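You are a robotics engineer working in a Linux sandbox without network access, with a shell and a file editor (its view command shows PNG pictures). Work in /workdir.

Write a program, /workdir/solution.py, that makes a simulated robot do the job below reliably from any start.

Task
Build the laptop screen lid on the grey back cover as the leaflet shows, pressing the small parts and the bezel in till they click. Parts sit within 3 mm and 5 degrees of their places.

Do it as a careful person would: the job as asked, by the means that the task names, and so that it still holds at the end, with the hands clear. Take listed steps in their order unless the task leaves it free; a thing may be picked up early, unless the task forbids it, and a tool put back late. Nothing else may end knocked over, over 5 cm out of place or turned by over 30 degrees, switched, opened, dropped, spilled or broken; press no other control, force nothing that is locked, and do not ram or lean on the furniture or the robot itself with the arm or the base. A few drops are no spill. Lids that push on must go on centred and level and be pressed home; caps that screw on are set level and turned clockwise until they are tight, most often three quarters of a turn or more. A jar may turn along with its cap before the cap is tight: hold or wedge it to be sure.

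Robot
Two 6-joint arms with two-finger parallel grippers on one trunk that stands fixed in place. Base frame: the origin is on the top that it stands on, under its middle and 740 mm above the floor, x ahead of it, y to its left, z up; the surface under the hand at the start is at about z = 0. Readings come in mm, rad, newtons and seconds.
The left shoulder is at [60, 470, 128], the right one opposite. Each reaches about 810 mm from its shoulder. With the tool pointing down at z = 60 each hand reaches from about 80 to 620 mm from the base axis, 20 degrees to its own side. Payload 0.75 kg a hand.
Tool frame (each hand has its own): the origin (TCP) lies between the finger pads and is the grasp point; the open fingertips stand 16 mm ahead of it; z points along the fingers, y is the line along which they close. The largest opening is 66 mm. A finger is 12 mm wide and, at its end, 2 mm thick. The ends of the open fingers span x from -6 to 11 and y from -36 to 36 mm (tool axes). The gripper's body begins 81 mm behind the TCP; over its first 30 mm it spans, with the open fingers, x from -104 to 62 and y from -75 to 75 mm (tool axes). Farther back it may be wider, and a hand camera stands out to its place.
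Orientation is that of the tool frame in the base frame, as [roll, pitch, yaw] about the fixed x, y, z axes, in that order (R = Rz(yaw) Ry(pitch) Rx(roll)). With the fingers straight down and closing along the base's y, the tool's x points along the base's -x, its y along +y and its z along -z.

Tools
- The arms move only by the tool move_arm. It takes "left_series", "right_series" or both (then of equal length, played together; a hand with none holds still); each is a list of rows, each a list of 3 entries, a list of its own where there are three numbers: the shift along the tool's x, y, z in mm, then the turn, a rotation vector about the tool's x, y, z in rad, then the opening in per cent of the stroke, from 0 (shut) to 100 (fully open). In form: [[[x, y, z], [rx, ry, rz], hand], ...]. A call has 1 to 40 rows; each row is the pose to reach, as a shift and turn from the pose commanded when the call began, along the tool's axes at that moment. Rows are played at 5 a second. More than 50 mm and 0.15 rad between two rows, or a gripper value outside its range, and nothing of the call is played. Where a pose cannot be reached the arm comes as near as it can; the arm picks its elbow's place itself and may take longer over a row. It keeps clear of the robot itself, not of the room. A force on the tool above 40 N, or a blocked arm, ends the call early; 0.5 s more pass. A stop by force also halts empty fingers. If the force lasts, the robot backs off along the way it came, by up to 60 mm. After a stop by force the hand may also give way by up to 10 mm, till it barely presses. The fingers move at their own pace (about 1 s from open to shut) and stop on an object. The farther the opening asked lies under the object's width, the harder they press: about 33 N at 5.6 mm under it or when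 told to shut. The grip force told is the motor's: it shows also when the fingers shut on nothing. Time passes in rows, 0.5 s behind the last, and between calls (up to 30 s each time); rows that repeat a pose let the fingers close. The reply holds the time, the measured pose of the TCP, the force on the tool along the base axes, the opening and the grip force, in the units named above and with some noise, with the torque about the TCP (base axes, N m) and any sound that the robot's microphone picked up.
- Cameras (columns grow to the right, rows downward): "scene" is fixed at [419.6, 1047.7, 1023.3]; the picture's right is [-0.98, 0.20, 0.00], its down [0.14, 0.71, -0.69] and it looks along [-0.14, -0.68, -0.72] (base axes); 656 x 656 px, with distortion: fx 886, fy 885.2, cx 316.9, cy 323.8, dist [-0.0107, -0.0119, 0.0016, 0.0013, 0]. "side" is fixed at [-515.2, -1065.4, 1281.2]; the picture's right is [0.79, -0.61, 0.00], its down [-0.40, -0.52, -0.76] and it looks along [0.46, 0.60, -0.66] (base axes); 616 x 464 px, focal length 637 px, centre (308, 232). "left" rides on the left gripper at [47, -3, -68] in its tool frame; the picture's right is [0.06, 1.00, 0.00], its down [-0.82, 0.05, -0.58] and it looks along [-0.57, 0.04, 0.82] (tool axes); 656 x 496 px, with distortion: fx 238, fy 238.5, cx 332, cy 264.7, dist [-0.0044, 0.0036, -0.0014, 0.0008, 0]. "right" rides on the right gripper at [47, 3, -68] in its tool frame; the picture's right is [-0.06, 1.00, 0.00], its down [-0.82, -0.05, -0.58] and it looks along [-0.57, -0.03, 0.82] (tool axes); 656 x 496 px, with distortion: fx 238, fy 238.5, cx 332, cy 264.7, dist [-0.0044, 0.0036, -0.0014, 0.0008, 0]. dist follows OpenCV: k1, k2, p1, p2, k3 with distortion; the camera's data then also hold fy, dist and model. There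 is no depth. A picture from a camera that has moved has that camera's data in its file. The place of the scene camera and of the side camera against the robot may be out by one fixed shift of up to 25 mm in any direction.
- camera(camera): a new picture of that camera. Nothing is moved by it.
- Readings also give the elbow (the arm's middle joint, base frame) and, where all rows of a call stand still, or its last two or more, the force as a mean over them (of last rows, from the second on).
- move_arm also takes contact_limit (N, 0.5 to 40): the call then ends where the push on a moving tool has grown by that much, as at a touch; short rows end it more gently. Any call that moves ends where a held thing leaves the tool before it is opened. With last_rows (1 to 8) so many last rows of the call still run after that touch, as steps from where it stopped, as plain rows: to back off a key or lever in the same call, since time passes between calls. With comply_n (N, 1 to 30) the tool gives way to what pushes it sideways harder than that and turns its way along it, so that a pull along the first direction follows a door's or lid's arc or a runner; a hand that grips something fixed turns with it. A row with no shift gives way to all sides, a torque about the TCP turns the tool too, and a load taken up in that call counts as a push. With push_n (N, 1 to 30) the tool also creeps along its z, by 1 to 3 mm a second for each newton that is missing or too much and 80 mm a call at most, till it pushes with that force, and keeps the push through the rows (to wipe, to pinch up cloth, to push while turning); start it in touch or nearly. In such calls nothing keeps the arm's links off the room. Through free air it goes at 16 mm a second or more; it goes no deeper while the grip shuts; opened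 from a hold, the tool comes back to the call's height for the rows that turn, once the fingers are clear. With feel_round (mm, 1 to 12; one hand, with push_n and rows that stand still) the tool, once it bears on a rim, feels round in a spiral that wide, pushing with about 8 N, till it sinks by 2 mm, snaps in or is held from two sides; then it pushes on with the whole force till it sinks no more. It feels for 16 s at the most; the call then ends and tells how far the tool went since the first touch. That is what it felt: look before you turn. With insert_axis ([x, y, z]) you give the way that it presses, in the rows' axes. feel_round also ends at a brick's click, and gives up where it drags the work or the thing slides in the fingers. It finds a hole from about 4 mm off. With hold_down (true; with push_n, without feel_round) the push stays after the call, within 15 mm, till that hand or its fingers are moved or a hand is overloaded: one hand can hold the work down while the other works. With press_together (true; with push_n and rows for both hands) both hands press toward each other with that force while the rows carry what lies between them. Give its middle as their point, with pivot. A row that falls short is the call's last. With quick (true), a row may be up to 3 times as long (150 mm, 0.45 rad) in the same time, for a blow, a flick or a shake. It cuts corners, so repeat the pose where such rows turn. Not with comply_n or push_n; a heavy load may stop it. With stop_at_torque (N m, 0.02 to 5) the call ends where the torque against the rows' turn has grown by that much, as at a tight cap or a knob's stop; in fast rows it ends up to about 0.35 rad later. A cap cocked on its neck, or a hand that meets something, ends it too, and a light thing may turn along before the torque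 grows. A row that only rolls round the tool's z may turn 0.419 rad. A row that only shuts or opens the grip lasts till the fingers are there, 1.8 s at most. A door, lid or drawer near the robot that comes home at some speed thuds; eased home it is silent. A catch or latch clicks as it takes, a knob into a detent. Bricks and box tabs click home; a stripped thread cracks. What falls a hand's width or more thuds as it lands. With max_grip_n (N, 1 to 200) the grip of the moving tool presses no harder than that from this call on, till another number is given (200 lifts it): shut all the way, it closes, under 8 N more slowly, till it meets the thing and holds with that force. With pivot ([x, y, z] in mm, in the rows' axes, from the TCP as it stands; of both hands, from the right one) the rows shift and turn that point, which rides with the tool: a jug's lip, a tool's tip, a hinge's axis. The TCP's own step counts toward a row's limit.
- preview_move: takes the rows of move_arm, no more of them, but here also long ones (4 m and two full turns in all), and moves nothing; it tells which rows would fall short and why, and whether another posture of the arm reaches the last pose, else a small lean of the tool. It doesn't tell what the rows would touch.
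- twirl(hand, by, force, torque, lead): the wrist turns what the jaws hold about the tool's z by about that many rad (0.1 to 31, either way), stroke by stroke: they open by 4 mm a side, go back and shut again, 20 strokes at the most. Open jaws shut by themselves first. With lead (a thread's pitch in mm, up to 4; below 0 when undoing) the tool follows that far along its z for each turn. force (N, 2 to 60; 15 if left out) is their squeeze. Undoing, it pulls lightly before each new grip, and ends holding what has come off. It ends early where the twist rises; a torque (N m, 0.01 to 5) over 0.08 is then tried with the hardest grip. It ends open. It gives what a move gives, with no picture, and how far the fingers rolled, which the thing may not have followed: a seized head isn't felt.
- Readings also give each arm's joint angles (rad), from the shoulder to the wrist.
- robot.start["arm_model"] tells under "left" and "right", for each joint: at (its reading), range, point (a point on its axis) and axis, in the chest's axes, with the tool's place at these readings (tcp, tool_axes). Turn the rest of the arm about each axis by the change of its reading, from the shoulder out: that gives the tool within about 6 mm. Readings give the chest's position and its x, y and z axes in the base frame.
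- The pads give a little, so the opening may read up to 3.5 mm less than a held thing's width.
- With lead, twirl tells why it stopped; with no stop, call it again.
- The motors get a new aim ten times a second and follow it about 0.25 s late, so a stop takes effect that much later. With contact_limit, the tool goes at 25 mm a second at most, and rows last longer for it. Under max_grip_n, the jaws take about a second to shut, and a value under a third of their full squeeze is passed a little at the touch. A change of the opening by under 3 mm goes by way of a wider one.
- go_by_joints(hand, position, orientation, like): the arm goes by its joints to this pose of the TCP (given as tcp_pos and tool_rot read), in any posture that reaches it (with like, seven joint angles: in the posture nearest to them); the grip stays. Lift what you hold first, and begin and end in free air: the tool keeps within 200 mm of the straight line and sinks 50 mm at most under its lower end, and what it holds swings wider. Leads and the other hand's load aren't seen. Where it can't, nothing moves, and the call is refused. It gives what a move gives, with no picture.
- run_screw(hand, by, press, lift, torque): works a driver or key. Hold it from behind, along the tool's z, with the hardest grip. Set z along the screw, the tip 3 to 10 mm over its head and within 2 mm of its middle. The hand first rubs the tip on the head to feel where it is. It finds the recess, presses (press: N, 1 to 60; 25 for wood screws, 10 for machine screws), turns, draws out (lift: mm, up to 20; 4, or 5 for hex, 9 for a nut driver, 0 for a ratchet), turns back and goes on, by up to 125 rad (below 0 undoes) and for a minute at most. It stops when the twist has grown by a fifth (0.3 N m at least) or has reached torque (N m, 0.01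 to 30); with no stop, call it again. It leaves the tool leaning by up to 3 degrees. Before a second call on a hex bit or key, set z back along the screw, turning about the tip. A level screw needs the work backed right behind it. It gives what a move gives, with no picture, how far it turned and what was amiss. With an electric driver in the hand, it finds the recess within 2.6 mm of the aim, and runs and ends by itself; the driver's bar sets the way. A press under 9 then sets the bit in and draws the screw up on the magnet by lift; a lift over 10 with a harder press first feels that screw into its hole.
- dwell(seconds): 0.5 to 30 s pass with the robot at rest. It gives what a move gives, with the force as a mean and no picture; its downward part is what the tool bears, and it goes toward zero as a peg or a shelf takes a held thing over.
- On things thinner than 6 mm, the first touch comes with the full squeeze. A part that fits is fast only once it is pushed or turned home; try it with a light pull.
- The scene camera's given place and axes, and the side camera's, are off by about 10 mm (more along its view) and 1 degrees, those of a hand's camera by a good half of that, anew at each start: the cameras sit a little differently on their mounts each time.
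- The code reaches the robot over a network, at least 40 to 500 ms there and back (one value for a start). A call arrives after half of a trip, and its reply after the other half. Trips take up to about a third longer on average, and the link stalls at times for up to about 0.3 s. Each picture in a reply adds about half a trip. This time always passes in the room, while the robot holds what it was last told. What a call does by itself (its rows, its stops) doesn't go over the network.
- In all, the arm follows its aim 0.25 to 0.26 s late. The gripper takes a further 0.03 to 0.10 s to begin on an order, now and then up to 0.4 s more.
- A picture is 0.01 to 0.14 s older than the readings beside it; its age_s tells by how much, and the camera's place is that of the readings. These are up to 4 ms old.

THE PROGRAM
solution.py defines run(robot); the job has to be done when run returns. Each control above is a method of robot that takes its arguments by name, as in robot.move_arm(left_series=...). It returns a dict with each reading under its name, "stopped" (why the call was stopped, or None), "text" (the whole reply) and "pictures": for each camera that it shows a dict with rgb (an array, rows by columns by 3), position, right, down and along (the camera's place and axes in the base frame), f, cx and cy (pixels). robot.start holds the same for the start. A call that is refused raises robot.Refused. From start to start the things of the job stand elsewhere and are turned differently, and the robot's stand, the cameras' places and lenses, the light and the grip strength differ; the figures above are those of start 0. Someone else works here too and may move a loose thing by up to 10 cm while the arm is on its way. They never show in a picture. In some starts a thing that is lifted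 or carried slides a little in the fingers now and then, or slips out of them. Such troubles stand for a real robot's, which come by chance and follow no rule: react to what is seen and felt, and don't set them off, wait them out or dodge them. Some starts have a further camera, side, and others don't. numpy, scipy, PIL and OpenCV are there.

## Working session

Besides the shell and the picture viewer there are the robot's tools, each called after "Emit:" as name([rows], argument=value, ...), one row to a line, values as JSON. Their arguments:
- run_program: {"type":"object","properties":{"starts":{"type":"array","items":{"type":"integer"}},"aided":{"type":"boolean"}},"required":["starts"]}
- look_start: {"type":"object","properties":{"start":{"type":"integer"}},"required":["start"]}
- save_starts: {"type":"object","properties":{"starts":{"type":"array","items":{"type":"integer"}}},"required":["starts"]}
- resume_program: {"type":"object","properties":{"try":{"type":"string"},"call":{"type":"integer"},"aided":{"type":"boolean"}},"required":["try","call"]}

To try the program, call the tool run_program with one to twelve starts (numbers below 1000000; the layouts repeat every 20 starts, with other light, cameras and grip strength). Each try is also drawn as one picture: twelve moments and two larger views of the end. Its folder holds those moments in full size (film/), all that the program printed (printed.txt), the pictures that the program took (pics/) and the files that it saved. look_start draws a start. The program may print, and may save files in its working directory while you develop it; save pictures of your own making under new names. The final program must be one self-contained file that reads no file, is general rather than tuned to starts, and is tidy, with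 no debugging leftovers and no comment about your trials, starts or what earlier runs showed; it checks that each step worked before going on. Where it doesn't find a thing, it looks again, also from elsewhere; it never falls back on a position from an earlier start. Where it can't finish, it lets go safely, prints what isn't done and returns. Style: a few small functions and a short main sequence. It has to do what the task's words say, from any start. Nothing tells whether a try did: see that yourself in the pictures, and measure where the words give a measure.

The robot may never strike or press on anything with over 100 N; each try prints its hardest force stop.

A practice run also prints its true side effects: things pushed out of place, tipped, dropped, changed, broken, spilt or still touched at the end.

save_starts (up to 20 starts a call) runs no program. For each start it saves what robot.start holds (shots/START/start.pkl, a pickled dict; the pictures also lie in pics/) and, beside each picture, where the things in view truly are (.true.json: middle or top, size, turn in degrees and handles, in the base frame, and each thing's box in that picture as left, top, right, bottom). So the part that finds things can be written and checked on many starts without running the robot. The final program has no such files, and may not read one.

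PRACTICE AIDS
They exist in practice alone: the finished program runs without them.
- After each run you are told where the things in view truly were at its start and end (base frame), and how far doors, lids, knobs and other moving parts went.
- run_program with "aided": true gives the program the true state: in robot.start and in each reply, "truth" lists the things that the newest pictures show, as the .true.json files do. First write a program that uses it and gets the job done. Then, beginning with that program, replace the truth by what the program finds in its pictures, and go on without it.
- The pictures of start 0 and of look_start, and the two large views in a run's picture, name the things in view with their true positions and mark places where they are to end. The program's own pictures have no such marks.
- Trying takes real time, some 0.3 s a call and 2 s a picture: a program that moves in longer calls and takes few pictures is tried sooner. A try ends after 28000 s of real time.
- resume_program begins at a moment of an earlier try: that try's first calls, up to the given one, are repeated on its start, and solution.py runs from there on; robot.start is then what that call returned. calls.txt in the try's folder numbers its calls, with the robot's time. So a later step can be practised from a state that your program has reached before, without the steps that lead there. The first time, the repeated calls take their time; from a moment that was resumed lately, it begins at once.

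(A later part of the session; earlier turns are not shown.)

Emit:
run_program(starts=[40,41,42,43,44,45,46,47,49,51,55,56], aided=true)

```text
start 40: the program ran to its end; ended at 98 s after 52 calls; force stops 0; side effects: none; picture: runs/012_start40/film.png
truly, at the start (base frame, mm): new display panel middle [352.0, 73.0, 25.0], turned 7.0 degrees; left lid hinge middle [387.0, 324.0, 5.0], turned -4.0 degrees; hinge cap middle [130.0, 186.0, 4.0], turned -77.0 degrees; copper aerial middle [143.0, 117.0, 3.0], turned 63.0 degrees; white wire clip middle [258.0, -132.0, 3.0], turned -44.0 degrees; right lid hinge middle [518.0, -50.0, 5.0], turned 0.0 degrees; hinge cap middle [353.0, -167.0, 4.0], turned -88.0 degrees; copper aerial middle [169.0, -87.0, 3.0], turned -110.0 degrees; white wire clip middle [227.0, 137.0, 3.0], turned 168.0 degrees; green webcam board middle [363.0, 474.0, 3.0], turned 136.0 degrees; pink microphone middle [162.0, -187.0, 3.0], turned -168.0 degrees; gold lid catch middle [212.0, -172.0, 3.0], turned 37.0 degrees; new black bezel middle [375.0, -306.0, 17.0], turned 1.0 degrees; red bumper middle [141.0, 331.0, 4.0], turned -64.0 degrees; red bumper middle [489.0, -171.0, 4.0], turned -65.0 degrees; grey back cover middle [363.0, 50.0, 11.0], turned -90.0 degrees
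truly, at the end (base frame, mm): new display panel middle [352.0, 73.0, 25.0], turned 7.0 degrees; left lid hinge middle [387.0, 324.0, 5.0], turned -4.0 degrees; hinge cap middle [130.0, 186.0, 4.0], turned -77.0 degrees; copper aerial middle [143.0, 117.0, 3.0], turned 63.0 degrees; white wire clip middle [258.0, -132.0, 3.0], turned -44.0 degrees; right lid hinge middle [518.0, -50.0, 5.0], turned 0.0 degrees; hinge cap middle [353.0, -167.0, 4.0], turned -88.0 degrees; copper aerial middle [169.0, -87.0, 3.0], turned -110.0 degrees; white wire clip middle [227.0, 137.0, 3.0], turned 168.0 degrees; green webcam board middle [363.0, 474.0, 3.0], turned 136.0 degrees; new black bezel middle [375.0, -306.0, 17.0], turned 1.0 degrees; red bumper middle [141.0, 331.0, 4.0], turned -64.0 degrees; red bumper middle [489.0, -171.0, 4.0], turned -65.0 degrees; grey back cover middle [363.0, 50.0, 11.0], turned -90.0 degrees; screen lid leaflet middle [649.0, 50.0, 133.0], turned -90.0 degrees

start 41: the program ran to its end; ended at 104 s after 52 calls; force stops 0; side effects: none; picture: runs/012_start41/film.png
truly, at the start (base frame, mm): new display panel middle [312.0, 199.0, 26.0], turned 104.0 degrees; left lid hinge middle [518.0, 51.0, 5.0], turned -180.0 degrees; hinge cap middle [90.0, 27.0, 4.0], turned -48.0 degrees; copper aerial middle [182.0, -108.0, 3.0], turned -94.0 degrees; white wire clip middle [201.0, -33.0, 3.0], turned 65.0 degrees; right lid hinge middle [396.0, -496.0, 5.0], turned -178.0 degrees; hinge cap middle [109.0, -193.0, 4.0], turned 139.0 degrees; copper aerial middle [524.0, -282.0, 3.0], turned -80.0 degrees; white wire clip middle [142.0, 61.0, 3.0], turned -39.0 degrees; green webcam board middle [486.0, 215.0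, 3.0], turned 42.0 degrees; pink microphone middle [150.0, -342.0, 3.0], turned 122.0 degrees; gold lid catch middle [195.0, -198.0, 3.0], turned -16.0 degrees; new black bezel middle [378.0, -415.0, 17.0], turned 0.0 degrees; red bumper middle [392.0, 425.0, 4.0], turned 2.0 degrees; red bumper middle [424.0, -386.0, 4.0], turned 148.0 degrees; grey back cover middle [363.0, -50.0, 11.0], turned -90.0 degrees
truly, at the end (base frame, mm): new display panel middle [312.0, 199.0, 26.0], turned 104.0 degrees; left lid hinge middle [518.0, 51.0, 5.0], turned -180.0 degrees; hinge cap middle [90.0, 27.0, 4.0], turned -48.0 degrees; copper aerial middle [182.0, -108.0, 3.0], turned -94.0 degrees; white wire clip middle [201.0, -33.0, 3.0], turned 65.0 degrees; right lid hinge middle [396.0, -496.0, 5.0], turned -178.0 degrees; hinge cap middle [109.0, -193.0, 4.0], turned 139.0 degrees; copper aerial middle [524.0, -282.0, 3.0], turned -80.0 degrees; white wire clip middle [142.0, 61.0, 3.0], turned -39.0 degrees; green webcam board middle [486.0, 215.0, 3.0], turned 42.0 degrees; pink microphone middle [150.0, -342.0, 3.0], turned 122.0 degrees; gold lid catch middle [195.0, -198.0, 3.0], turned -16.0 degrees; new black bezel middle [378.0, -415.0, 17.0], turned 0.0 degrees; red bumper middle [392.0, 425.0, 4.0], turned 2.0 degrees; red bumper middle [424.0, -386.0, 4.0], turned 148.0 degrees; grey back cover middle [363.0, -50.0, 11.0], turned -90.0 degrees

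start 42: the program ran to its end; ended at 90 s after 52 calls; force stops 0; side effects: none; picture: runs/012_start42/film.png
truly, at the start (base frame, mm): new display panel middle [264.0, 301.0, 23.0], turned 108.0 degrees; left lid hinge middle [517.0, 90.0, 5.0], turned 180.0 degrees; hinge cap middle [197.0, -195.0, 4.0], turned 159.0 degrees; copper aerial middle [373.0, 145.0, 3.0], turned -170.0 degrees; white wire clip middle [146.0, 67.0, 3.0], turned -79.0 degrees; right lid hinge middle [518.0, -150.0, 5.0], turned 0.0 degrees; hinge cap middle [398.0, -287.0, 4.0], turned 15.0 degrees; copper aerial middle [327.0, -278.0, 3.0], turned 7.0 degrees; white wire clip middle [116.0, -206.0, 3.0], turned 63.0 degrees; green webcam board middle [83.0, -13.0, 3.0], turned 32.0 degrees; pink microphone middle [61.0, -120.0, 3.0], turned -20.0 degrees; gold lid catch middle [233.0, -242.0, 3.0], turned 40.0 degrees; new black bezel middle [376.0, -417.0, 17.0], turned 1.0 degrees; red bumper middle [222.0, -95.0, 4.0], turned 87.0 degrees; red bumper middle [393.0, -445.0, 4.0], turned -54.0 degrees; grey back cover middle [363.0, -50.0, 11.0], turned -90.0 degrees
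truly, at the end (base frame, mm): new display panel middle [264.0, 301.0, 23.0], turned 108.0 degrees; left lid hinge middle [517.0, 90.0, 5.0], turned 180.0 degrees; hinge cap middle [197.0, -195.0, 4.0], turned 159.0 degrees; copper aerial middle [373.0, 145.0, 3.0], turned -170.0 degrees; white wire clip middle [146.0, 67.0, 3.0], turned -79.0 degrees; right lid hinge middle [518.0, -150.0, 5.0], turned 0.0 degrees; hinge cap middle [398.0, -287.0, 4.0], turned 15.0 degrees; copper aerial middle [327.0, -278.0, 3.0], turned 7.0 degrees; white wire clip middle [116.0, -206.0, 3.0], turned 63.0 degrees; green webcam board middle [83.0, -13.0, 3.0], turned 32.0 degrees; pink microphone middle [61.0, -120.0, 3.0], turned -20.0 degrees; gold lid catch middle [233.0, -242.0, 3.0], turned 40.0 degrees; new black bezel middle [376.0, -417.0, 17.0], turned 1.0 degrees; red bumper middle [222.0, -95.0, 4.0], turned 87.0 degrees; red bumper middle [393.0, -445.0, 4.0], turned -54.0 degrees; grey back cover middle [363.0, -50.0, 11.0], turned -90.0 degrees

start 43: the program ran to its end; ended at 93 s after 50 calls; force stops 0; side effects: none; picture: runs/012_start43/film.png
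truly, at the start (base frame, mm): new display panel middle [152.0, 114.0, 15.0], turned -85.0 degrees; left lid hinge middle [518.0, 1.0, 5.0], turned -180.0 degrees; hinge cap middle [456.0, 103.0, 4.0], turned 6.0 degrees; copper aerial middle [288.0, 143.0, 3.0], turned 151.0 degrees; white wire clip middle [332.0, 112.0, 3.0], turned 129.0 degrees; right lid hinge middle [518.0, -200.0, 5.0], turned 0.0 degrees; hinge cap middle [188.0, -98.0, 4.0], turned -7.0 degrees; copper aerial middle [385.0, -459.0, 3.0], turned -127.0 degrees; white wire clip middle [516.0, -307.0, 3.0], turned -41.0 degrees; pink microphone middle [284.0, -307.0, 3.0], turned 148.0 degrees; gold lid catch middle [188.0, -285.0, 3.0], turned 40.0 degrees; new black bezel middle [378.0, -465.0, 17.0], turned 0.0 degrees; red bumper middle [375.0, 115.0, 4.0], turned -65.0 degrees; red bumper middle [149.0, -168.0, 4.0], turned 156.0 degrees; grey back cover middle [363.0, -100.0, 11.0], turned -90.0 degrees; screen lid leaflet middle [649.0, -100.0, 133.0], turned -90.0 degrees
truly, at the end (base frame, mm): new display panel middle [152.0, 114.0, 15.0], turned -85.0 degrees; left lid hinge middle [518.0, 1.0, 5.0], turned -180.0 degrees; hinge cap middle [456.0, 103.0, 4.0], turned 6.0 degrees; copper aerial middle [288.0, 143.0, 3.0], turned 151.0 degrees; white wire clip middle [332.0, 112.0, 3.0], turned 129.0 degrees; right lid hinge middle [518.0, -200.0, 5.0], turned 0.0 degrees; hinge cap middle [188.0, -98.0, 4.0], turned -7.0 degrees; copper aerial middle [385.0, -459.0, 3.0], turned -127.0 degrees; white wire clip middle [516.0, -307.0, 3.0], turned -41.0 degrees; pink microphone middle [284.0, -307.0, 3.0], turned 148.0 degrees; gold lid catch middle [188.0, -285.0, 3.0],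 turned 40.0 degrees; new black bezel middle [378.0, -465.0, 17.0], turned 0.0 degrees; red bumper middle [375.0, 115.0, 4.0], turned -65.0 degrees; red bumper middle [149.0, -168.0, 4.0], turned 156.0 degrees; grey back cover middle [363.0, -100.0, 11.0], turned -90.0 degrees; thumb nut middle [388.0, 632.0, 63.0], turned -90.0 degrees

start 44: the program ran to its end; ended at 97 s after 54 calls; force stops 0; side effects: none; picture: runs/012_start44/film.png
truly, at the start (base frame, mm): new display panel middle [290.0, 145.0, 25.0], turned -21.0 degrees; left lid hinge middle [468.0, 100.0, 5.0], turned -180.0 degrees; hinge cap middle [164.0, -45.0, 4.0], turned 70.0 degrees; copper aerial middle [390.0, 225.0, 3.0], turned -54.0 degrees; white wire clip middle [109.0, -112.0, 3.0], turned 18.0 degrees; right lid hinge middle [468.0, -100.0, 5.0], turned 0.0 degrees; hinge cap middle [103.0, 58.0, 4.0], turned -81.0 degrees; copper aerial middle [238.0, -237.0, 3.0], turned 16.0 degrees; white wire clip middle [462.0, -330.0, 3.0], turned -81.0 degrees; green webcam board middle [90.0, 198.0, 3.0], turned -107.0 degrees; pink microphone middle [156.0, -237.0, 3.0], turned -96.0 degrees; gold lid catch middle [360.0, -345.0, 3.0], turned 25.0 degrees; new black bezel middle [328.0, -365.0, 17.0], turned 0.0 degrees; red bumper middle [487.0, 235.0, 4.0], turned 23.0 degrees; red bumper middle [320.0, -247.0, 4.0], turned 121.0 degrees; grey back cover middle [313.0, 0.0, 11.0], turned -90.0 degrees
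truly, at the end (base frame, mm): new display panel middle [290.0, 145.0, 25.0], turned -21.0 degrees; left lid hinge middle [468.0, 100.0, 5.0], turned -180.0 degrees; hinge cap middle [164.0, -45.0, 4.0], turned 70.0 degrees; copper aerial middle [390.0, 225.0, 3.0], turned -54.0 degrees; white wire clip middle [109.0, -112.0, 3.0], turned 18.0 degrees; right lid hinge middle [468.0, -100.0, 5.0], turned 0.0 degrees; hinge cap middle [103.0, 58.0, 4.0], turned -81.0 degrees; copper aerial middle [238.0, -237.0, 3.0], turned 16.0 degrees; white wire clip middle [462.0, -330.0, 3.0], turned -81.0 degrees; green webcam board middle [90.0, 198.0, 3.0], turned -107.0 degrees; pink microphone middle [156.0, -237.0, 3.0], turned -96.0 degrees; gold lid catch middle [360.0, -345.0, 3.0], turned 25.0 degrees; new black bezel middle [328.0, -365.0, 17.0], turned 0.0 degrees; red bumper middle [487.0, 235.0, 4.0], turned 23.0 degrees; red bumper middle [320.0, -247.0, 4.0], turned 121.0 degrees; grey back cover middle [313.0, 0.0, 11.0], turned -90.0 degrees

start 45: the program ran to its end; ended at 98 s after 54 calls; force stops 0; side effects: none; picture: runs/012_start45/film.png
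truly, at the start (base frame, mm): new display panel middle [360.0, 388.0, 22.0], turned 171.0 degrees; left lid hinge middle [468.0, 51.0, 5.0], turned -180.0 degrees; hinge cap middle [134.0, 17.0, 4.0], turned 146.0 degrees; copper aerial middle [192.0, 222.0, 3.0], turned -72.0 degrees; white wire clip middle [170.0, -171.0, 3.0], turned 33.0 degrees; right lid hinge middle [523.0, -368.0, 5.0], turned -97.0 degrees; hinge cap middle [233.0, -249.0, 4.0], turned 41.0 degrees; copper aerial middle [182.0, -270.0, 3.0], turned 77.0 degrees; white wire clip middle [351.0, -264.0, 3.0], turned 142.0 degrees; green webcam board middle [263.0, 179.0, 3.0], turned -43.0 degrees; pink microphone middle [335.0, -365.0, 3.0], turned -87.0 degrees; gold lid catch middle [460.0, -194.0, 3.0], turned 77.0 degrees; new black bezel middle [328.0, -415.0, 17.0], turned 0.0 degrees; red bumper middle [86.0, -17.0, 4.0], turned -33.0 degrees; red bumper middle [419.0, -274.0, 4.0], turned 73.0 degrees; grey back cover middle [313.0, -50.0, 11.0], turned -90.0 degrees
truly, at the end (base frame, mm): new display panel middle [360.0, 388.0, 22.0], turned 171.0 degrees; left lid hinge middle [468.0, 51.0, 5.0], turned -180.0 degrees; hinge cap middle [134.0, 17.0, 4.0], turned 146.0 degrees; copper aerial middle [192.0, 222.0, 3.0], turned -72.0 degrees; white wire clip middle [170.0, -171.0, 3.0], turned 33.0 degrees; right lid hinge middle [523.0, -368.0, 5.0], turned -97.0 degrees; hinge cap middle [233.0, -249.0, 4.0], turned 41.0 degrees; copper aerial middle [182.0, -270.0, 3.0], turned 77.0 degrees; white wire clip middle [351.0, -264.0, 3.0], turned 142.0 degrees; green webcam board middle [263.0, 179.0, 3.0], turned -43.0 degrees; pink microphone middle [335.0, -365.0, 3.0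], turned -87.0 degrees; gold lid catch middle [460.0, -194.0, 3.0], turned 77.0 degrees; new black bezel middle [328.0, -415.0, 17.0], turned 0.0 degrees; red bumper middle [86.0, -17.0, 4.0], turned -33.0 degrees; red bumper middle [419.0, -274.0, 4.0], turned 73.0 degrees; grey back cover middle [313.0, -50.0, 11.0], turned -90.0 degrees

start 46: the program ran to its end; ended at 106 s after 54 calls; force stops 0; side effects: none; picture: runs/012_start46/film.png
truly, at the start (base frame, mm): new display panel middle [297.0, 242.0, 25.0], turned 61.0 degrees; left lid hinge middle [518.0, 100.0, 5.0], turned -180.0 degrees; hinge cap middle [193.0, 109.0, 4.0], turned 47.0 degrees; copper aerial middle [518.0, -8.0, 3.0], turned -10.0 degrees; white wire clip middle [159.0, 57.0, 3.0], turned -57.0 degrees; right lid hinge middle [518.0, -100.0, 5.0], turned 0.0 degrees; hinge cap middle [247.0, -212.0, 4.0], turned -117.0 degrees; copper aerial middle [344.0, -362.0, 3.0], turned 83.0 degrees; white wire clip middle [171.0, -49.0, 3.0], turned 1.0 degrees; green webcam board middle [514.0, 247.0, 3.0], turned -148.0 degrees; pink microphone middle [403.0, -325.0, 3.0], turned -92.0 degrees; gold lid catch middle [437.0, -219.0, 3.0], turned 103.0 degrees; new black bezel middle [378.0, -365.0, 17.0], turned 0.0 degrees; red bumper middle [126.0, -17.0, 4.0], turned -151.0 degrees; red bumper middle [374.0, -239.0, 4.0], turned -170.0 degrees; grey back cover middle [363.0, 0.0, 11.0], turned -90.0 degrees
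truly, at the end (base frame, mm): new display panel middle [297.0, 242.0, 25.0], turned 61.0 degrees; left lid hinge middle [518.0, 100.0, 5.0], turned -180.0 degrees; hinge cap middle [193.0, 109.0, 4.0], turned 47.0 degrees; copper aerial middle [518.0, -8.0, 3.0], turned -10.0 degrees; white wire clip middle [159.0, 57.0, 3.0], turned -57.0 degrees; right lid hinge middle [518.0, -100.0, 5.0], turned 0.0 degrees; hinge cap middle [247.0, -212.0, 4.0], turned -117.0 degrees; copper aerial middle [344.0, -362.0, 3.0], turned 83.0 degrees; white wire clip middle [171.0, -49.0, 3.0], turned 1.0 degrees; green webcam board middle [514.0, 247.0, 3.0], turned -148.0 degrees; pink microphone middle [403.0, -325.0, 3.0], turned -92.0 degrees; gold lid catch middle [437.0, -219.0, 3.0], turned 103.0 degrees; new black bezel middle [378.0, -365.0, 17.0], turned 0.0 degrees; red bumper middle [126.0, -17.0, 4.0], turned -151.0 degrees; red bumper middle [374.0, -239.0, 4.0], turned -170.0 degrees; grey back cover middle [363.0, 0.0, 11.0], turned -90.0 degrees

start 47: the program ran to its end; ended at 110 s after 52 calls; force stops 0; side effects: none; picture: runs/012_start47/film.png
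truly, at the start (base frame, mm): new display panel middle [319.0, -16.0, 25.0], turned -19.0 degrees; left lid hinge middle [518.0, 51.0, 5.0], turned -180.0 degrees; hinge cap middle [432.0, 149.0, 4.0], turned 154.0 degrees; copper aerial middle [382.0, 161.0, 3.0], turned 157.0 degrees; white wire clip middle [544.0, 233.0, 3.0], turned 124.0 degrees; right lid hinge middle [518.0, -150.0, 5.0], turned 0.0 degrees; hinge cap middle [251.0, -279.0, 4.0], turned -150.0 degrees; copper aerial middle [340.0, -255.0, 3.0], turned -74.0 degrees; white wire clip middle [332.0, -356.0, 3.0], turned 18.0 degrees; green webcam board middle [239.0, 148.0, 3.0], turned -14.0 degrees; pink microphone middle [334.0, -471.0, 3.0], turned 24.0 degrees; gold lid catch middle [407.0, -279.0, 3.0], turned -148.0 degrees; new black bezel middle [378.0, -415.0, 17.0], turned 0.0 degrees; red bumper middle [390.0, -400.0, 4.0], turned -38.0 degrees; grey back cover middle [363.0, -50.0, 11.0], turned -90.0 degrees; screen lid leaflet middle [649.0, -50.0, 133.0], turned -90.0 degrees
truly, at the end (base frame, mm): new display panel middle [319.0, -16.0, 25.0], turned -19.0 degrees; left lid hinge middle [518.0, 51.0, 5.0], turned -180.0 degrees; hinge cap middle [432.0, 149.0, 4.0], turned 154.0 degrees; copper aerial middle [382.0, 161.0, 3.0], turned 157.0 degrees; white wire clip middle [544.0, 233.0, 3.0], turned 124.0 degrees; right lid hinge middle [518.0, -150.0, 5.0], turned 0.0 degrees; hinge cap middle [251.0, -279.0, 4.0], turned -150.0 degrees; copper aerial middle [340.0, -255.0, 3.0], turned -74.0 degrees; white wire clip middle [332.0, -356.0, 3.0], turned 18.0 degrees; green webcam board middle [239.0, 148.0, 3.0], turned -14.0 degrees; pink microphone middle [334.0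, -471.0, 3.0], turned 24.0 degrees; gold lid catch middle [407.0, -279.0, 3.0], turned -148.0 degrees; new black bezel middle [378.0, -415.0, 17.0], turned 0.0 degrees; red bumper middle [390.0, -400.0, 4.0], turned -38.0 degrees; grey back cover middle [363.0, -50.0, 11.0], turned -90.0 degrees; screen lid leaflet middle [649.0, -50.0, 133.0], turned -90.0 degrees

start 49: the program ran to its end; ended at 109 s after 54 calls; force stops 0; side effects: none; picture: runs/012_start49/film.png
truly, at the start (base frame, mm): new display panel middle [235.0, 320.0, 21.0], turned -5.0 degrees; left lid hinge middle [518.0, 100.0, 5.0], turned -180.0 degrees; hinge cap middle [188.0, -125.0, 4.0], turned -58.0 degrees; copper aerial middle [491.0, 257.0, 3.0], turned -73.0 degrees; white wire clip middle [408.0, 277.0, 3.0], turned 135.0 degrees; right lid hinge middle [281.0, -189.0, 5.0], turned -90.0 degrees; hinge cap middle [204.0, 31.0, 4.0], turned 168.0 degrees; copper aerial middle [518.0, -322.0, 3.0], turned 67.0 degrees; white wire clip middle [515.0, -236.0, 3.0], turned 88.0 degrees; green webcam board middle [192.0, 136.0, 3.0], turned 17.0 degrees; pink microphone middle [155.0, -169.0, 3.0], turned 89.0 degrees; gold lid catch middle [423.0, -192.0, 3.0], turned -79.0 degrees; new black bezel middle [342.0, -389.0, 14.0], turned 1.0 degrees; red bumper middle [200.0, -56.0, 4.0], turned 165.0 degrees; grey back cover middle [363.0, 0.0, 11.0], turned -90.0 degrees; screen lid leaflet middle [649.0, 0.0, 133.0], turned -90.0 degrees
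truly, at the end (base frame, mm): new display panel middle [235.0, 320.0, 21.0], turned -5.0 degrees; left lid hinge middle [518.0, 100.0, 5.0], turned -180.0 degrees; hinge cap middle [188.0, -125.0, 4.0], turned -58.0 degrees; copper aerial middle [491.0, 257.0, 3.0], turned -73.0 degrees; white wire clip middle [408.0, 277.0, 3.0], turned 135.0 degrees; right lid hinge middle [281.0, -189.0, 5.0], turned -90.0 degrees; hinge cap middle [204.0, 31.0, 4.0], turned 168.0 degrees; copper aerial middle [518.0, -322.0, 3.0], turned 67.0 degrees; white wire clip middle [515.0, -236.0, 3.0], turned 88.0 degrees; green webcam board middle [192.0, 136.0, 3.0], turned 17.0 degrees; pink microphone middle [155.0, -169.0, 3.0], turned 89.0 degrees; gold lid catch middle [423.0, -192.0, 3.0], turned -79.0 degrees; new black bezel middle [342.0, -389.0, 14.0], turned 1.0 degrees; red bumper middle [200.0, -56.0, 4.0], turned 165.0 degrees; red bumper middle [441.0, -300.0, 4.0], turned -60.0 degrees; grey back cover middle [363.0, 0.0, 11.0], turned -90.0 degrees

start 51: the program ran to its end; ended at 103 s after 54 calls; force stops 0; side effects: none; picture: runs/012_start51/film.png
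truly, at the start (base frame, mm): new display panel middle [330.0, 192.0, 26.0], turned -43.0 degrees; left lid hinge middle [468.0, 151.0, 5.0], turned -180.0 degrees; hinge cap middle [93.0, 39.0, 4.0], turned -150.0 degrees; copper aerial middle [315.0, 337.0, 3.0], turned -50.0 degrees; right lid hinge middle [468.0, -50.0, 5.0], turned 0.0 degrees; hinge cap middle [303.0, -155.0, 4.0], turned -122.0 degrees; copper aerial middle [441.0, -215.0, 3.0], turned -119.0 degrees; white wire clip middle [264.0, -179.0, 3.0], turned -46.0 degrees; green webcam board middle [80.0, 183.0, 3.0], turned -20.0 degrees; pink microphone middle [412.0, -158.0, 3.0], turned 12.0 degrees; gold lid catch middle [117.0, -213.0, 3.0], turned -79.0 degrees; new black bezel middle [328.0, -315.0, 17.0], turned 0.0 degrees; red bumper middle [147.0, -50.0, 4.0], turned 107.0 degrees; red bumper middle [202.0, -194.0, 4.0], turned 80.0 degrees; grey back cover middle [313.0, 50.0, 11.0], turned -90.0 degrees; screen lid leaflet middle [601.0, 34.0, 133.0], turned -90.0 degrees
truly, at the end (base frame, mm): new display panel middle [330.0, 192.0, 26.0], turned -43.0 degrees; left lid hinge middle [468.0, 151.0, 5.0], turned -180.0 degrees; hinge cap middle [93.0, 39.0, 4.0], turned -150.0 degrees; copper aerial middle [315.0, 337.0, 3.0], turned -50.0 degrees; right lid hinge middle [468.0, -50.0, 5.0], turned 0.0 degrees; hinge cap middle [303.0, -155.0, 4.0], turned -122.0 degrees; copper aerial middle [441.0, -215.0, 3.0], turned -119.0 degrees; white wire clip middle [264.0, -179.0, 3.0], turned -46.0 degrees; green webcam board middle [80.0, 183.0, 3.0], turned -20.0 degrees; pink microphone middle [412.0, -158.0, 3.0], turned 12.0 degrees; gold lid catch middle [117.0, -213.0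, 3.0], turned -79.0 degrees; new black bezel middle [328.0, -315.0, 17.0], turned 0.0 degrees; red bumper middle [147.0, -50.0, 4.0], turned 107.0 degrees; red bumper middle [202.0, -194.0, 4.0], turned 80.0 degrees; grey back cover middle [313.0, 50.0, 11.0], turned -90.0 degrees; screen lid leaflet middle [601.0, 34.0, 133.0], turned -90.0 degrees

start 55: the program ran to its end; ended at 91 s after 50 calls; force stops 0; side effects: none; picture: runs/012_start55/film.png
truly, at the start (base frame, mm): new display panel middle [247.0, 241.0, 23.0], turned -125.0 degrees; left lid hinge middle [518.0, 1.0, 5.0], turned -180.0 degrees; hinge cap middle [278.0, 122.0, 4.0], turned -90.0 degrees; copper aerial middle [417.0, 152.0, 3.0], turned 85.0 degrees; white wire clip middle [483.0, 100.0, 3.0], turned 42.0 degrees; right lid hinge middle [581.0, -386.0, 5.0], turned 87.0 degrees; hinge cap middle [133.0, -115.0, 4.0], turned 161.0 degrees; copper aerial middle [489.0, -466.0, 3.0], turned 63.0 degrees; white wire clip middle [385.0, -291.0, 3.0], turned 12.0 degrees; green webcam board middle [122.0, 167.0, 3.0], turned -104.0 degrees; pink microphone middle [373.0, -541.0, 3.0], turned -68.0 degrees; gold lid catch middle [109.0, -214.0, 3.0], turned 101.0 degrees; new black bezel middle [378.0, -478.0, 14.0], turned -1.0 degrees; red bumper middle [343.0, -420.0, 4.0], turned -59.0 degrees; grey back cover middle [363.0, -100.0, 11.0], turned -90.0 degrees; screen lid leaflet middle [649.0, -100.0, 133.0], turned -90.0 degrees
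truly, at the end (base frame, mm): new display panel middle [247.0, 241.0, 23.0], turned -125.0 degrees; left lid hinge middle [518.0, 1.0, 5.0], turned -180.0 degrees; hinge cap middle [278.0, 122.0, 4.0], turned -90.0 degrees; copper aerial middle [417.0, 152.0, 3.0], turned 85.0 degrees; white wire clip middle [483.0, 100.0, 3.0], turned 42.0 degrees; right lid hinge middle [581.0, -386.0, 5.0], turned 87.0 degrees; hinge cap middle [133.0, -115.0, 4.0], turned 161.0 degrees; copper aerial middle [489.0, -466.0, 3.0], turned 63.0 degrees; white wire clip middle [385.0, -291.0, 3.0], turned 12.0 degrees; green webcam board middle [122.0, 167.0, 3.0], turned -104.0 degrees; pink microphone middle [373.0, -541.0, 3.0], turned -68.0 degrees; gold lid catch middle [109.0, -214.0, 3.0], turned 101.0 degrees; new black bezel middle [378.0, -478.0, 14.0], turned -1.0 degrees; red bumper middle [343.0, -420.0, 4.0], turned -59.0 degrees; grey back cover middle [363.0, -100.0, 11.0], turned -90.0 degrees; thumb nut middle [388.0, 632.0, 63.0], turned -90.0 degrees

start 56: the program ran to its end; ended at 117 s after 54 calls; force stops 0; side effects: none; picture: runs/012_start56/film.png
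truly, at the start (base frame, mm): new display panel middle [178.0, 244.0, 22.0], turned -129.0 degrees; left lid hinge middle [333.0, 388.0, 5.0], turned 35.0 degrees; hinge cap middle [66.0, 145.0, 4.0], turned 160.0 degrees; copper aerial middle [466.0, 170.0, 3.0], turned 179.0 degrees; right lid hinge middle [468.0, -50.0, 5.0], turned 0.0 degrees; hinge cap middle [327.0, -247.0, 4.0], turned 137.0 degrees; copper aerial middle [50.0, -158.0, 3.0], turned -153.0 degrees; white wire clip middle [384.0, -159.0, 3.0], turned 84.0 degrees; green webcam board middle [453.0, 254.0, 3.0], turned -157.0 degrees; pink microphone middle [355.0, -197.0, 3.0], turned -79.0 degrees; gold lid catch middle [312.0, -158.0, 3.0], turned -71.0 degrees; new black bezel middle [328.0, -315.0, 17.0], turned 0.0 degrees; red bumper middle [52.0, 46.0, 4.0], turned -165.0 degrees; grey back cover middle [313.0, 50.0, 11.0], turned -90.0 degrees; screen lid leaflet middle [599.0, 50.0, 133.0], turned -90.0 degrees
truly, at the end (base frame, mm): new display panel middle [178.0, 244.0, 22.0], turned -129.0 degrees; left lid hinge middle [333.0, 388.0, 5.0], turned 35.0 degrees; hinge cap middle [66.0, 145.0, 4.0], turned 160.0 degrees; copper aerial middle [466.0, 170.0, 3.0], turned 179.0 degrees; right lid hinge middle [468.0, -50.0, 5.0], turned 0.0 degrees; hinge cap middle [327.0, -247.0, 4.0], turned 137.0 degrees; copper aerial middle [50.0, -158.0, 3.0], turned -153.0 degrees; white wire clip middle [384.0, -159.0, 3.0], turned 84.0 degrees; green webcam board middle [453.0, 254.0, 3.0], turned -157.0 degrees; pink microphone middle [355.0, -197.0, 3.0], turned -79.0 degrees; gold lid catch middle [312.0, -158.0, 3.0], turned -71.0 degrees; new black bezel middle [328.0, -315.0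, 17.0], turned 0.0 degrees; red bumper middle [52.0, 46.0, 4.0], turned -165.0 degrees; grey back cover middle [313.0, 50.0, 11.0], turned -90.0 degrees; screen lid leaflet middle [599.0, 50.0, 133.0], turned -90.0 degrees
```

```bash
cd /workdir; tail -qn 3 runs/012*/out.txt; ls runs/012_start40; df -h . | tail -1
```

```text
[52 97s] real 111.93833708763123 cpu 1.299155185
[52 104s] real 118.40467286109924 cpu 1.205121862
[52 90s] real 112.98769640922546 cpu 1.340740772
[50 93s] real 114.04168272018433 cpu 1.388597438
[54 96s] real 116.50862073898315 cpu 1.364270059
[54 98s] real 120.30877828598022 cpu 1.302097735
[54 105s] real 129.49688982963562 cpu 1.427016573
[52 109s] real 125.71896743774414 cpu 1.367797881
[54 108s] real 129.9047830104828 cpu 1.217637527
[54 103s] real 126.77586483955383 cpu 1.332022285
[50 91s] real 111.56022238731384 cpu 1.291893982
[54 116s] real 138.46633386611938 cpu 1.297481422
calls.txt
film
film.png
out.txt
pics
printed.txt
rec.pkl
solution.py
/dev/vda        252G  2.3G   79G   3% /
```

Emit:
run_program(starts=[48,50,52,53,54,57,58,59], aided=true)

```text
start 48: the program ran to its end; ended at 101 s after 54 calls; force stops 0; side effects: none; picture: runs/013_start48/film.png
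truly, at the start (base frame, mm): new display panel middle [403.0, 396.0, 20.0], turned -85.0 degrees; left lid hinge middle [518.0, 100.0, 5.0], turned -180.0 degrees; hinge cap middle [428.0, 211.0, 4.0], turned -112.0 degrees; copper aerial middle [176.0, 267.0, 3.0], turned 13.0 degrees; white wire clip middle [147.0, 35.0, 3.0], turned -123.0 degrees; right lid hinge middle [518.0, -100.0, 5.0], turned 0.0 degrees; hinge cap middle [345.0, -335.0, 4.0], turned -149.0 degrees; copper aerial middle [119.0, -175.0, 3.0], turned 160.0 degrees; white wire clip middle [341.0, -246.0, 3.0], turned -93.0 degrees; green webcam board middle [212.0, 47.0, 3.0], turned 95.0 degrees; pink microphone middle [396.0, -256.0, 3.0], turned 174.0 degrees; gold lid catch middle [424.0, -201.0, 3.0], turned 154.0 degrees; new black bezel middle [377.0, -382.0, 14.0], turned -2.0 degrees; red bumper middle [276.0, 211.0, 4.0], turned -148.0 degrees; red bumper middle [305.0, -187.0, 4.0], turned 164.0 degrees; grey back cover middle [363.0, 0.0, 11.0], turned -90.0 degrees
truly, at the end (base frame, mm): new display panel middle [403.0, 396.0, 20.0], turned -85.0 degrees; left lid hinge middle [518.0, 100.0, 5.0], turned -180.0 degrees; hinge cap middle [428.0, 211.0, 4.0], turned -112.0 degrees; copper aerial middle [176.0, 267.0, 3.0], turned 13.0 degrees; white wire clip middle [147.0, 35.0, 3.0], turned -123.0 degrees; right lid hinge middle [518.0, -100.0, 5.0], turned 0.0 degrees; hinge cap middle [345.0, -335.0, 4.0], turned -149.0 degrees; copper aerial middle [119.0, -175.0, 3.0], turned 160.0 degrees; white wire clip middle [341.0, -246.0, 3.0], turned -93.0 degrees; green webcam board middle [212.0, 47.0, 3.0], turned 95.0 degrees; pink microphone middle [396.0, -256.0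, 3.0], turned 174.0 degrees; gold lid catch middle [424.0, -201.0, 3.0], turned 154.0 degrees; new black bezel middle [377.0, -382.0, 14.0], turned -2.0 degrees; red bumper middle [276.0, 211.0, 4.0], turned -148.0 degrees; red bumper middle [305.0, -187.0, 4.0], turned 164.0 degrees; grey back cover middle [363.0, 0.0, 11.0], turned -90.0 degrees

start 50: the program ran to its end; ended at 96 s after 52 calls; force stops 0; side effects: none; picture: runs/013_start50/film.png
truly, at the start (base frame, mm): new display panel middle [321.0, 162.0, 26.0], turned 127.0 degrees; left lid hinge middle [518.0, 151.0, 5.0], turned -180.0 degrees; hinge cap middle [169.0, 69.0, 4.0], turned 61.0 degrees; copper aerial middle [156.0, 181.0, 3.0], turned 165.0 degrees; white wire clip middle [528.0, 368.0, 3.0], turned 163.0 degrees; right lid hinge middle [518.0, -50.0, 5.0], turned 0.0 degrees; hinge cap middle [146.0, 7.0, 4.0], turned -10.0 degrees; copper aerial middle [416.0, -272.0, 3.0], turned 137.0 degrees; white wire clip middle [211.0, 88.0, 3.0], turned -135.0 degrees; green webcam board middle [188.0, 282.0, 3.0], turned 178.0 degrees; pink microphone middle [296.0, -145.0, 3.0], turned -104.0 degrees; gold lid catch middle [206.0, -129.0, 3.0], turned -169.0 degrees; new black bezel middle [378.0, -315.0, 17.0], turned 0.0 degrees; red bumper middle [83.0, 91.0, 4.0], turned -104.0 degrees; red bumper middle [180.0, -98.0, 4.0], turned -66.0 degrees; grey back cover middle [363.0, 50.0, 11.0], turned -90.0 degrees
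truly, at the end (base frame, mm): new display panel middle [321.0, 162.0, 26.0], turned 127.0 degrees; left lid hinge middle [518.0, 151.0, 5.0], turned -180.0 degrees; hinge cap middle [169.0, 69.0, 4.0], turned 61.0 degrees; copper aerial middle [156.0, 181.0, 3.0], turned 165.0 degrees; white wire clip middle [528.0, 368.0, 3.0], turned 163.0 degrees; right lid hinge middle [518.0, -50.0, 5.0], turned 0.0 degrees; hinge cap middle [146.0, 7.0, 4.0], turned -10.0 degrees; copper aerial middle [416.0, -272.0, 3.0], turned 137.0 degrees; white wire clip middle [211.0, 88.0, 3.0], turned -135.0 degrees; green webcam board middle [188.0, 282.0, 3.0], turned 178.0 degrees; pink microphone middle [296.0, -145.0, 3.0], turned -104.0 degrees; gold lid catch middle [206.0, -129.0, 3.0], turned -169.0 degrees; new black bezel middle [378.0, -315.0, 17.0], turned 0.0 degrees; red bumper middle [83.0, 91.0, 4.0], turned -104.0 degrees; red bumper middle [180.0, -98.0, 4.0], turned -66.0 degrees; grey back cover middle [363.0, 50.0, 11.0], turned -90.0 degrees

start 52: the program ran to its end; ended at 96 s after 54 calls; force stops 0; side effects: none; picture: runs/013_start52/film.png
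truly, at the start (base frame, mm): new display panel middle [321.0, 421.0, 24.0], turned 140.0 degrees; left lid hinge middle [141.0, 69.0, 5.0], turned -152.0 degrees; hinge cap middle [393.0, 225.0, 4.0], turned -178.0 degrees; copper aerial middle [295.0, 210.0, 3.0], turned 111.0 degrees; white wire clip middle [389.0, 327.0, 3.0], turned -139.0 degrees; right lid hinge middle [518.0, -100.0, 5.0], turned 0.0 degrees; hinge cap middle [404.0, -288.0, 4.0], turned 80.0 degrees; copper aerial middle [147.0, -87.0, 3.0], turned -112.0 degrees; white wire clip middle [193.0, -69.0, 3.0], turned -25.0 degrees; green webcam board middle [533.0, 273.0, 3.0], turned -100.0 degrees; pink microphone middle [355.0, -296.0, 3.0], turned -18.0 degrees; gold lid catch middle [315.0, -231.0, 3.0], turned 161.0 degrees; new black bezel middle [378.0, -365.0, 17.0], turned 0.0 degrees; red bumper middle [245.0, 178.0, 4.0], turned -149.0 degrees; red bumper middle [346.0, -219.0, 4.0], turned 40.0 degrees; grey back cover middle [363.0, 0.0, 11.0], turned -90.0 degrees
truly, at the end (base frame, mm): new display panel middle [321.0, 421.0, 24.0], turned 140.0 degrees; left lid hinge middle [141.0, 69.0, 5.0], turned -152.0 degrees; hinge cap middle [393.0, 225.0, 4.0], turned -178.0 degrees; copper aerial middle [295.0, 210.0, 3.0], turned 111.0 degrees; white wire clip middle [389.0, 327.0, 3.0], turned -139.0 degrees; right lid hinge middle [518.0, -100.0, 5.0], turned 0.0 degrees; hinge cap middle [404.0, -288.0, 4.0], turned 80.0 degrees; copper aerial middle [147.0, -87.0, 3.0], turned -112.0 degrees; white wire clip middle [193.0, -69.0, 3.0], turned -25.0 degrees; green webcam board middle [533.0, 273.0, 3.0], turned -100.0 degrees; pink microphone middle [355.0, -296.0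, 3.0], turned -18.0 degrees; gold lid catch middle [315.0, -231.0, 3.0], turned 161.0 degrees; new black bezel middle [378.0, -365.0, 17.0], turned 0.0 degrees; red bumper middle [245.0, 178.0, 4.0], turned -149.0 degrees; red bumper middle [346.0, -219.0, 4.0], turned 40.0 degrees; grey back cover middle [363.0, 0.0, 11.0], turned -90.0 degrees

start 53: the program ran to its end; ended at 95 s after 54 calls; force stops 0; side effects: none; picture: runs/013_start53/film.png
truly, at the start (base frame, mm): new display panel middle [326.0, -20.0, 25.0], turned 43.0 degrees; left lid hinge middle [468.0, 50.0, 5.0], turned -180.0 degrees; hinge cap middle [490.0, 319.0, 4.0], turned 136.0 degrees; copper aerial middle [323.0, 175.0, 3.0], turned 149.0 degrees; white wire clip middle [366.0, 244.0, 3.0], turned -83.0 degrees; right lid hinge middle [468.0, -150.0, 5.0], turned 0.0 degrees; hinge cap middle [278.0, -263.0, 4.0], turned -62.0 degrees; copper aerial middle [522.0, -313.0, 3.0], turned 117.0 degrees; white wire clip middle [418.0, -237.0, 3.0], turned -156.0 degrees; green webcam board middle [423.0, 182.0, 3.0], turned -176.0 degrees; pink microphone middle [137.0, -145.0, 3.0], turned -177.0 degrees; gold lid catch middle [338.0, -440.0, 3.0], turned -89.0 degrees; new black bezel middle [327.0, -423.0, 17.0], turned 0.0 degrees; red bumper middle [83.0, 22.0, 4.0], turned 94.0 degrees; red bumper middle [435.0, -279.0, 4.0], turned 168.0 degrees; grey back cover middle [313.0, -50.0, 11.0], turned -90.0 degrees
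truly, at the end (base frame, mm): new display panel middle [326.0, -20.0, 25.0], turned 43.0 degrees; left lid hinge middle [468.0, 50.0, 5.0], turned -180.0 degrees; hinge cap middle [490.0, 319.0, 4.0], turned 136.0 degrees; copper aerial middle [323.0, 175.0, 3.0], turned 149.0 degrees; white wire clip middle [366.0, 244.0, 3.0], turned -83.0 degrees; right lid hinge middle [468.0, -150.0, 5.0], turned 0.0 degrees; hinge cap middle [278.0, -263.0, 4.0], turned -62.0 degrees; copper aerial middle [522.0, -313.0, 3.0], turned 117.0 degrees; white wire clip middle [418.0, -237.0, 3.0], turned -156.0 degrees; green webcam board middle [423.0, 182.0, 3.0], turned -176.0 degrees; pink microphone middle [137.0, -145.0, 3.0], turned -177.0 degrees; gold lid catch middle [338.0, -440.0, 3.0], turned -89.0 degrees; new black bezel middle [327.0, -423.0, 17.0], turned 0.0 degrees; red bumper middle [83.0, 22.0, 4.0], turned 94.0 degrees; red bumper middle [435.0, -279.0, 4.0], turned 168.0 degrees; grey back cover middle [313.0, -50.0, 11.0], turned -90.0 degrees

start 54: the program ran to its end; ended at 92 s after 50 calls; force stops 0; side effects: none; picture: runs/013_start54/film.png
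truly, at the start (base frame, mm): new display panel middle [364.0, -11.0, 27.0], turned 46.0 degrees; left lid hinge middle [518.0, 0.0, 5.0], turned -180.0 degrees; hinge cap middle [183.0, 148.0, 4.0], turned -40.0 degrees; copper aerial middle [417.0, 309.0, 3.0], turned 74.0 degrees; white wire clip middle [210.0, 44.0, 3.0], turned -75.0 degrees; right lid hinge middle [518.0, -200.0, 5.0], turned 0.0 degrees; hinge cap middle [184.0, -109.0, 4.0], turned -81.0 degrees; copper aerial middle [181.0, -221.0, 3.0], turned -104.0 degrees; white wire clip middle [449.0, -312.0, 3.0], turned -107.0 degrees; green webcam board middle [141.0, 48.0, 3.0], turned 59.0 degrees; pink microphone middle [213.0, -269.0, 3.0], turned 35.0 degrees; gold lid catch middle [380.0, -317.0, 3.0], turned -86.0 degrees; new black bezel middle [378.0, -465.0, 17.0], turned 0.0 degrees; red bumper middle [364.0, 237.0, 4.0], turned 117.0 degrees; red bumper middle [553.0, -371.0, 4.0], turned -143.0 degrees; grey back cover middle [363.0, -100.0, 11.0], turned -90.0 degrees
truly, at the end (base frame, mm): new display panel middle [364.0, -11.0, 27.0], turned 46.0 degrees; left lid hinge middle [518.0, 0.0, 5.0], turned -180.0 degrees; hinge cap middle [183.0, 148.0, 4.0], turned -40.0 degrees; copper aerial middle [417.0, 309.0, 3.0], turned 74.0 degrees; white wire clip middle [210.0, 44.0, 3.0], turned -75.0 degrees; right lid hinge middle [518.0, -200.0, 5.0], turned 0.0 degrees; hinge cap middle [184.0, -109.0, 4.0], turned -81.0 degrees; copper aerial middle [181.0, -221.0, 3.0], turned -104.0 degrees; white wire clip middle [449.0, -312.0, 3.0], turned -107.0 degrees; green webcam board middle [141.0, 48.0, 3.0], turned 59.0 degrees; pink microphone middle [213.0, -269.0, 3.0],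 turned 35.0 degrees; gold lid catch middle [380.0, -317.0, 3.0], turned -86.0 degrees; new black bezel middle [378.0, -465.0, 17.0], turned 0.0 degrees; red bumper middle [364.0, 237.0, 4.0], turned 117.0 degrees; red bumper middle [553.0, -371.0, 4.0], turned -143.0 degrees; grey back cover middle [363.0, -100.0, 11.0], turned -90.0 degrees

start 57: the program ran to its end; ended at 96 s after 54 calls; force stops 0; side effects: none; picture: runs/013_start57/film.png
truly, at the start (base frame, mm): new display panel middle [321.0, 230.0, 26.0], turned -156.0 degrees; left lid hinge middle [468.0, 150.0, 5.0], turned -180.0 degrees; hinge cap middle [278.0, 471.0, 4.0], turned -49.0 degrees; copper aerial middle [118.0, -16.0, 3.0], turned 132.0 degrees; white wire clip middle [132.0, 37.0, 3.0], turned 114.0 degrees; right lid hinge middle [544.0, -263.0, 5.0], turned -102.0 degrees; copper aerial middle [302.0, -158.0, 3.0], turned -10.0 degrees; white wire clip middle [459.0, -114.0, 3.0], turned -145.0 degrees; green webcam board middle [361.0, 320.0, 3.0], turned -82.0 degrees; pink microphone middle [81.0, -72.0, 3.0], turned 148.0 degrees; gold lid catch middle [166.0, 11.0, 3.0], turned -148.0 degrees; new black bezel middle [328.0, -315.0, 17.0], turned 0.0 degrees; red bumper middle [137.0, 107.0, 4.0], turned 35.0 degrees; red bumper middle [163.0, -33.0, 4.0], turned 3.0 degrees; grey back cover middle [313.0, 50.0, 11.0], turned -90.0 degrees; screen lid leaflet middle [599.0, 50.0, 133.0], turned -90.0 degrees
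truly, at the end (base frame, mm): new display panel middle [321.0, 230.0, 26.0], turned -156.0 degrees; left lid hinge middle [468.0, 150.0, 5.0], turned -180.0 degrees; hinge cap middle [278.0, 471.0, 4.0], turned -49.0 degrees; copper aerial middle [118.0, -16.0, 3.0], turned 132.0 degrees; white wire clip middle [132.0, 37.0, 3.0], turned 114.0 degrees; right lid hinge middle [544.0, -263.0, 5.0], turned -102.0 degrees; hinge cap middle [312.0, -406.0, 4.0], turned -1.0 degrees; copper aerial middle [302.0, -158.0, 3.0], turned -10.0 degrees; white wire clip middle [459.0, -114.0, 3.0], turned -145.0 degrees; green webcam board middle [361.0, 320.0, 3.0], turned -82.0 degrees; pink microphone middle [81.0, -72.0, 3.0], turned 148.0 degrees; gold lid catch middle [166.0, 11.0, 3.0], turned -148.0 degrees; new black bezel middle [328.0, -315.0, 17.0], turned 0.0 degrees; red bumper middle [137.0, 107.0, 4.0], turned 35.0 degrees; red bumper middle [163.0, -33.0, 4.0], turned 3.0 degrees; grey back cover middle [313.0, 50.0, 11.0], turned -90.0 degrees

start 58: the program ran to its end; ended at 102 s after 54 calls; force stops 0; side effects: none; picture: runs/013_start58/film.png
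truly, at the start (base frame, mm): new display panel middle [355.0, 73.0, 26.0], turned 15.0 degrees; left lid hinge middle [518.0, 100.0, 5.0], turned -180.0 degrees; hinge cap middle [303.0, 224.0, 4.0], turned 166.0 degrees; copper aerial middle [104.0, -15.0, 3.0], turned -134.0 degrees; white wire clip middle [107.0, 34.0, 3.0], turned -28.0 degrees; right lid hinge middle [455.0, -226.0, 5.0], turned -85.0 degrees; hinge cap middle [249.0, -235.0, 4.0], turned -14.0 degrees; copper aerial middle [347.0, -191.0, 3.0], turned 122.0 degrees; white wire clip middle [391.0, -347.0, 3.0], turned 17.0 degrees; green webcam board middle [428.0, 234.0, 3.0], turned 169.0 degrees; pink microphone middle [226.0, -68.0, 3.0], turned -33.0 degrees; gold lid catch middle [500.0, -330.0, 3.0], turned 25.0 degrees; new black bezel middle [378.0, -365.0, 17.0], turned 0.0 degrees; red bumper middle [174.0, 173.0, 4.0], turned 42.0 degrees; red bumper middle [196.0, -131.0, 4.0], turned 90.0 degrees; grey back cover middle [363.0, 0.0, 11.0], turned -90.0 degrees
truly, at the end (base frame, mm): new display panel middle [355.0, 73.0, 26.0], turned 15.0 degrees; left lid hinge middle [518.0, 100.0, 5.0], turned -180.0 degrees; hinge cap middle [303.0, 224.0, 4.0], turned 166.0 degrees; copper aerial middle [104.0, -15.0, 3.0], turned -134.0 degrees; white wire clip middle [107.0, 34.0, 3.0], turned -28.0 degrees; right lid hinge middle [455.0, -226.0, 5.0], turned -85.0 degrees; hinge cap middle [249.0, -235.0, 4.0], turned -14.0 degrees; copper aerial middle [347.0, -191.0, 3.0], turned 122.0 degrees; white wire clip middle [391.0, -347.0, 3.0], turned 17.0 degrees; green webcam board middle [428.0, 234.0, 3.0], turned 169.0 degrees; pink microphone middle [226.0, -68.0, 3.0],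 turned -33.0 degrees; gold lid catch middle [500.0, -330.0, 3.0], turned 25.0 degrees; new black bezel middle [378.0, -365.0, 17.0], turned 0.0 degrees; red bumper middle [174.0, 173.0, 4.0], turned 42.0 degrees; red bumper middle [196.0, -131.0, 4.0], turned 90.0 degrees; grey back cover middle [363.0, 0.0, 11.0], turned -90.0 degrees

start 59: the program ran to its end; ended at 93 s after 52 calls; force stops 0; side effects: none; picture: runs/013_start59/film.png
truly, at the start (base frame, mm): new display panel middle [242.0, 154.0, 23.0], turned -45.0 degrees; left lid hinge middle [518.0, 151.0, 5.0], turned -180.0 degrees; hinge cap middle [146.0, 89.0, 4.0], turned -69.0 degrees; copper aerial middle [209.0, 36.0, 3.0], turned -15.0 degrees; white wire clip middle [206.0, -108.0, 3.0], turned -171.0 degrees; right lid hinge middle [517.0, -58.0, 5.0], turned 1.0 degrees; hinge cap middle [343.0, -358.0, 4.0], turned -109.0 degrees; copper aerial middle [279.0, -176.0, 3.0], turned -169.0 degrees; white wire clip middle [402.0, -168.0, 3.0], turned -89.0 degrees; green webcam board middle [310.0, 298.0, 3.0], turned -129.0 degrees; pink microphone middle [233.0, -217.0, 3.0], turned 18.0 degrees; gold lid catch middle [329.0, -258.0, 3.0], turned -147.0 degrees; new black bezel middle [378.0, -315.0, 17.0], turned 0.0 degrees; red bumper middle [572.0, -211.0, 4.0], turned -46.0 degrees; grey back cover middle [363.0, 50.0, 11.0], turned -90.0 degrees; screen lid leaflet middle [649.0, 50.0, 133.0], turned -90.0 degrees
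truly, at the end (base frame, mm): new display panel middle [242.0, 154.0, 23.0], turned -45.0 degrees; left lid hinge middle [518.0, 151.0, 5.0], turned -180.0 degrees; hinge cap middle [146.0, 89.0, 4.0], turned -69.0 degrees; copper aerial middle [209.0, 36.0, 3.0], turned -15.0 degrees; white wire clip middle [206.0, -108.0, 3.0], turned -171.0 degrees; right lid hinge middle [517.0, -58.0, 5.0], turned 1.0 degrees; hinge cap middle [343.0, -358.0, 4.0], turned -109.0 degrees; copper aerial middle [279.0, -176.0, 3.0], turned -169.0 degrees; white wire clip middle [402.0, -168.0, 3.0], turned -89.0 degrees; green webcam board middle [310.0, 298.0, 3.0], turned -129.0 degrees; pink microphone middle [233.0, -217.0, 3.0], turned 18.0 degrees; gold lid catch middle [329.0, -258.0, 3.0], turned -147.0 degrees; new black bezel middle [378.0, -315.0, 17.0], turned 0.0 degrees; red bumper middle [572.0, -211.0, 4.0], turned -46.0 degrees; grey back cover middle [363.0, 50.0, 11.0], turned -90.0 degrees; screen lid leaflet middle [649.0, 50.0, 133.0], turned -90.0 degrees
```

```bash
cd /workdir
ls runs | grep 013
```

```text
013_start48
013_start50
013_start52
013_start53
013_start54
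013_start57
013_start58
013_start59
```

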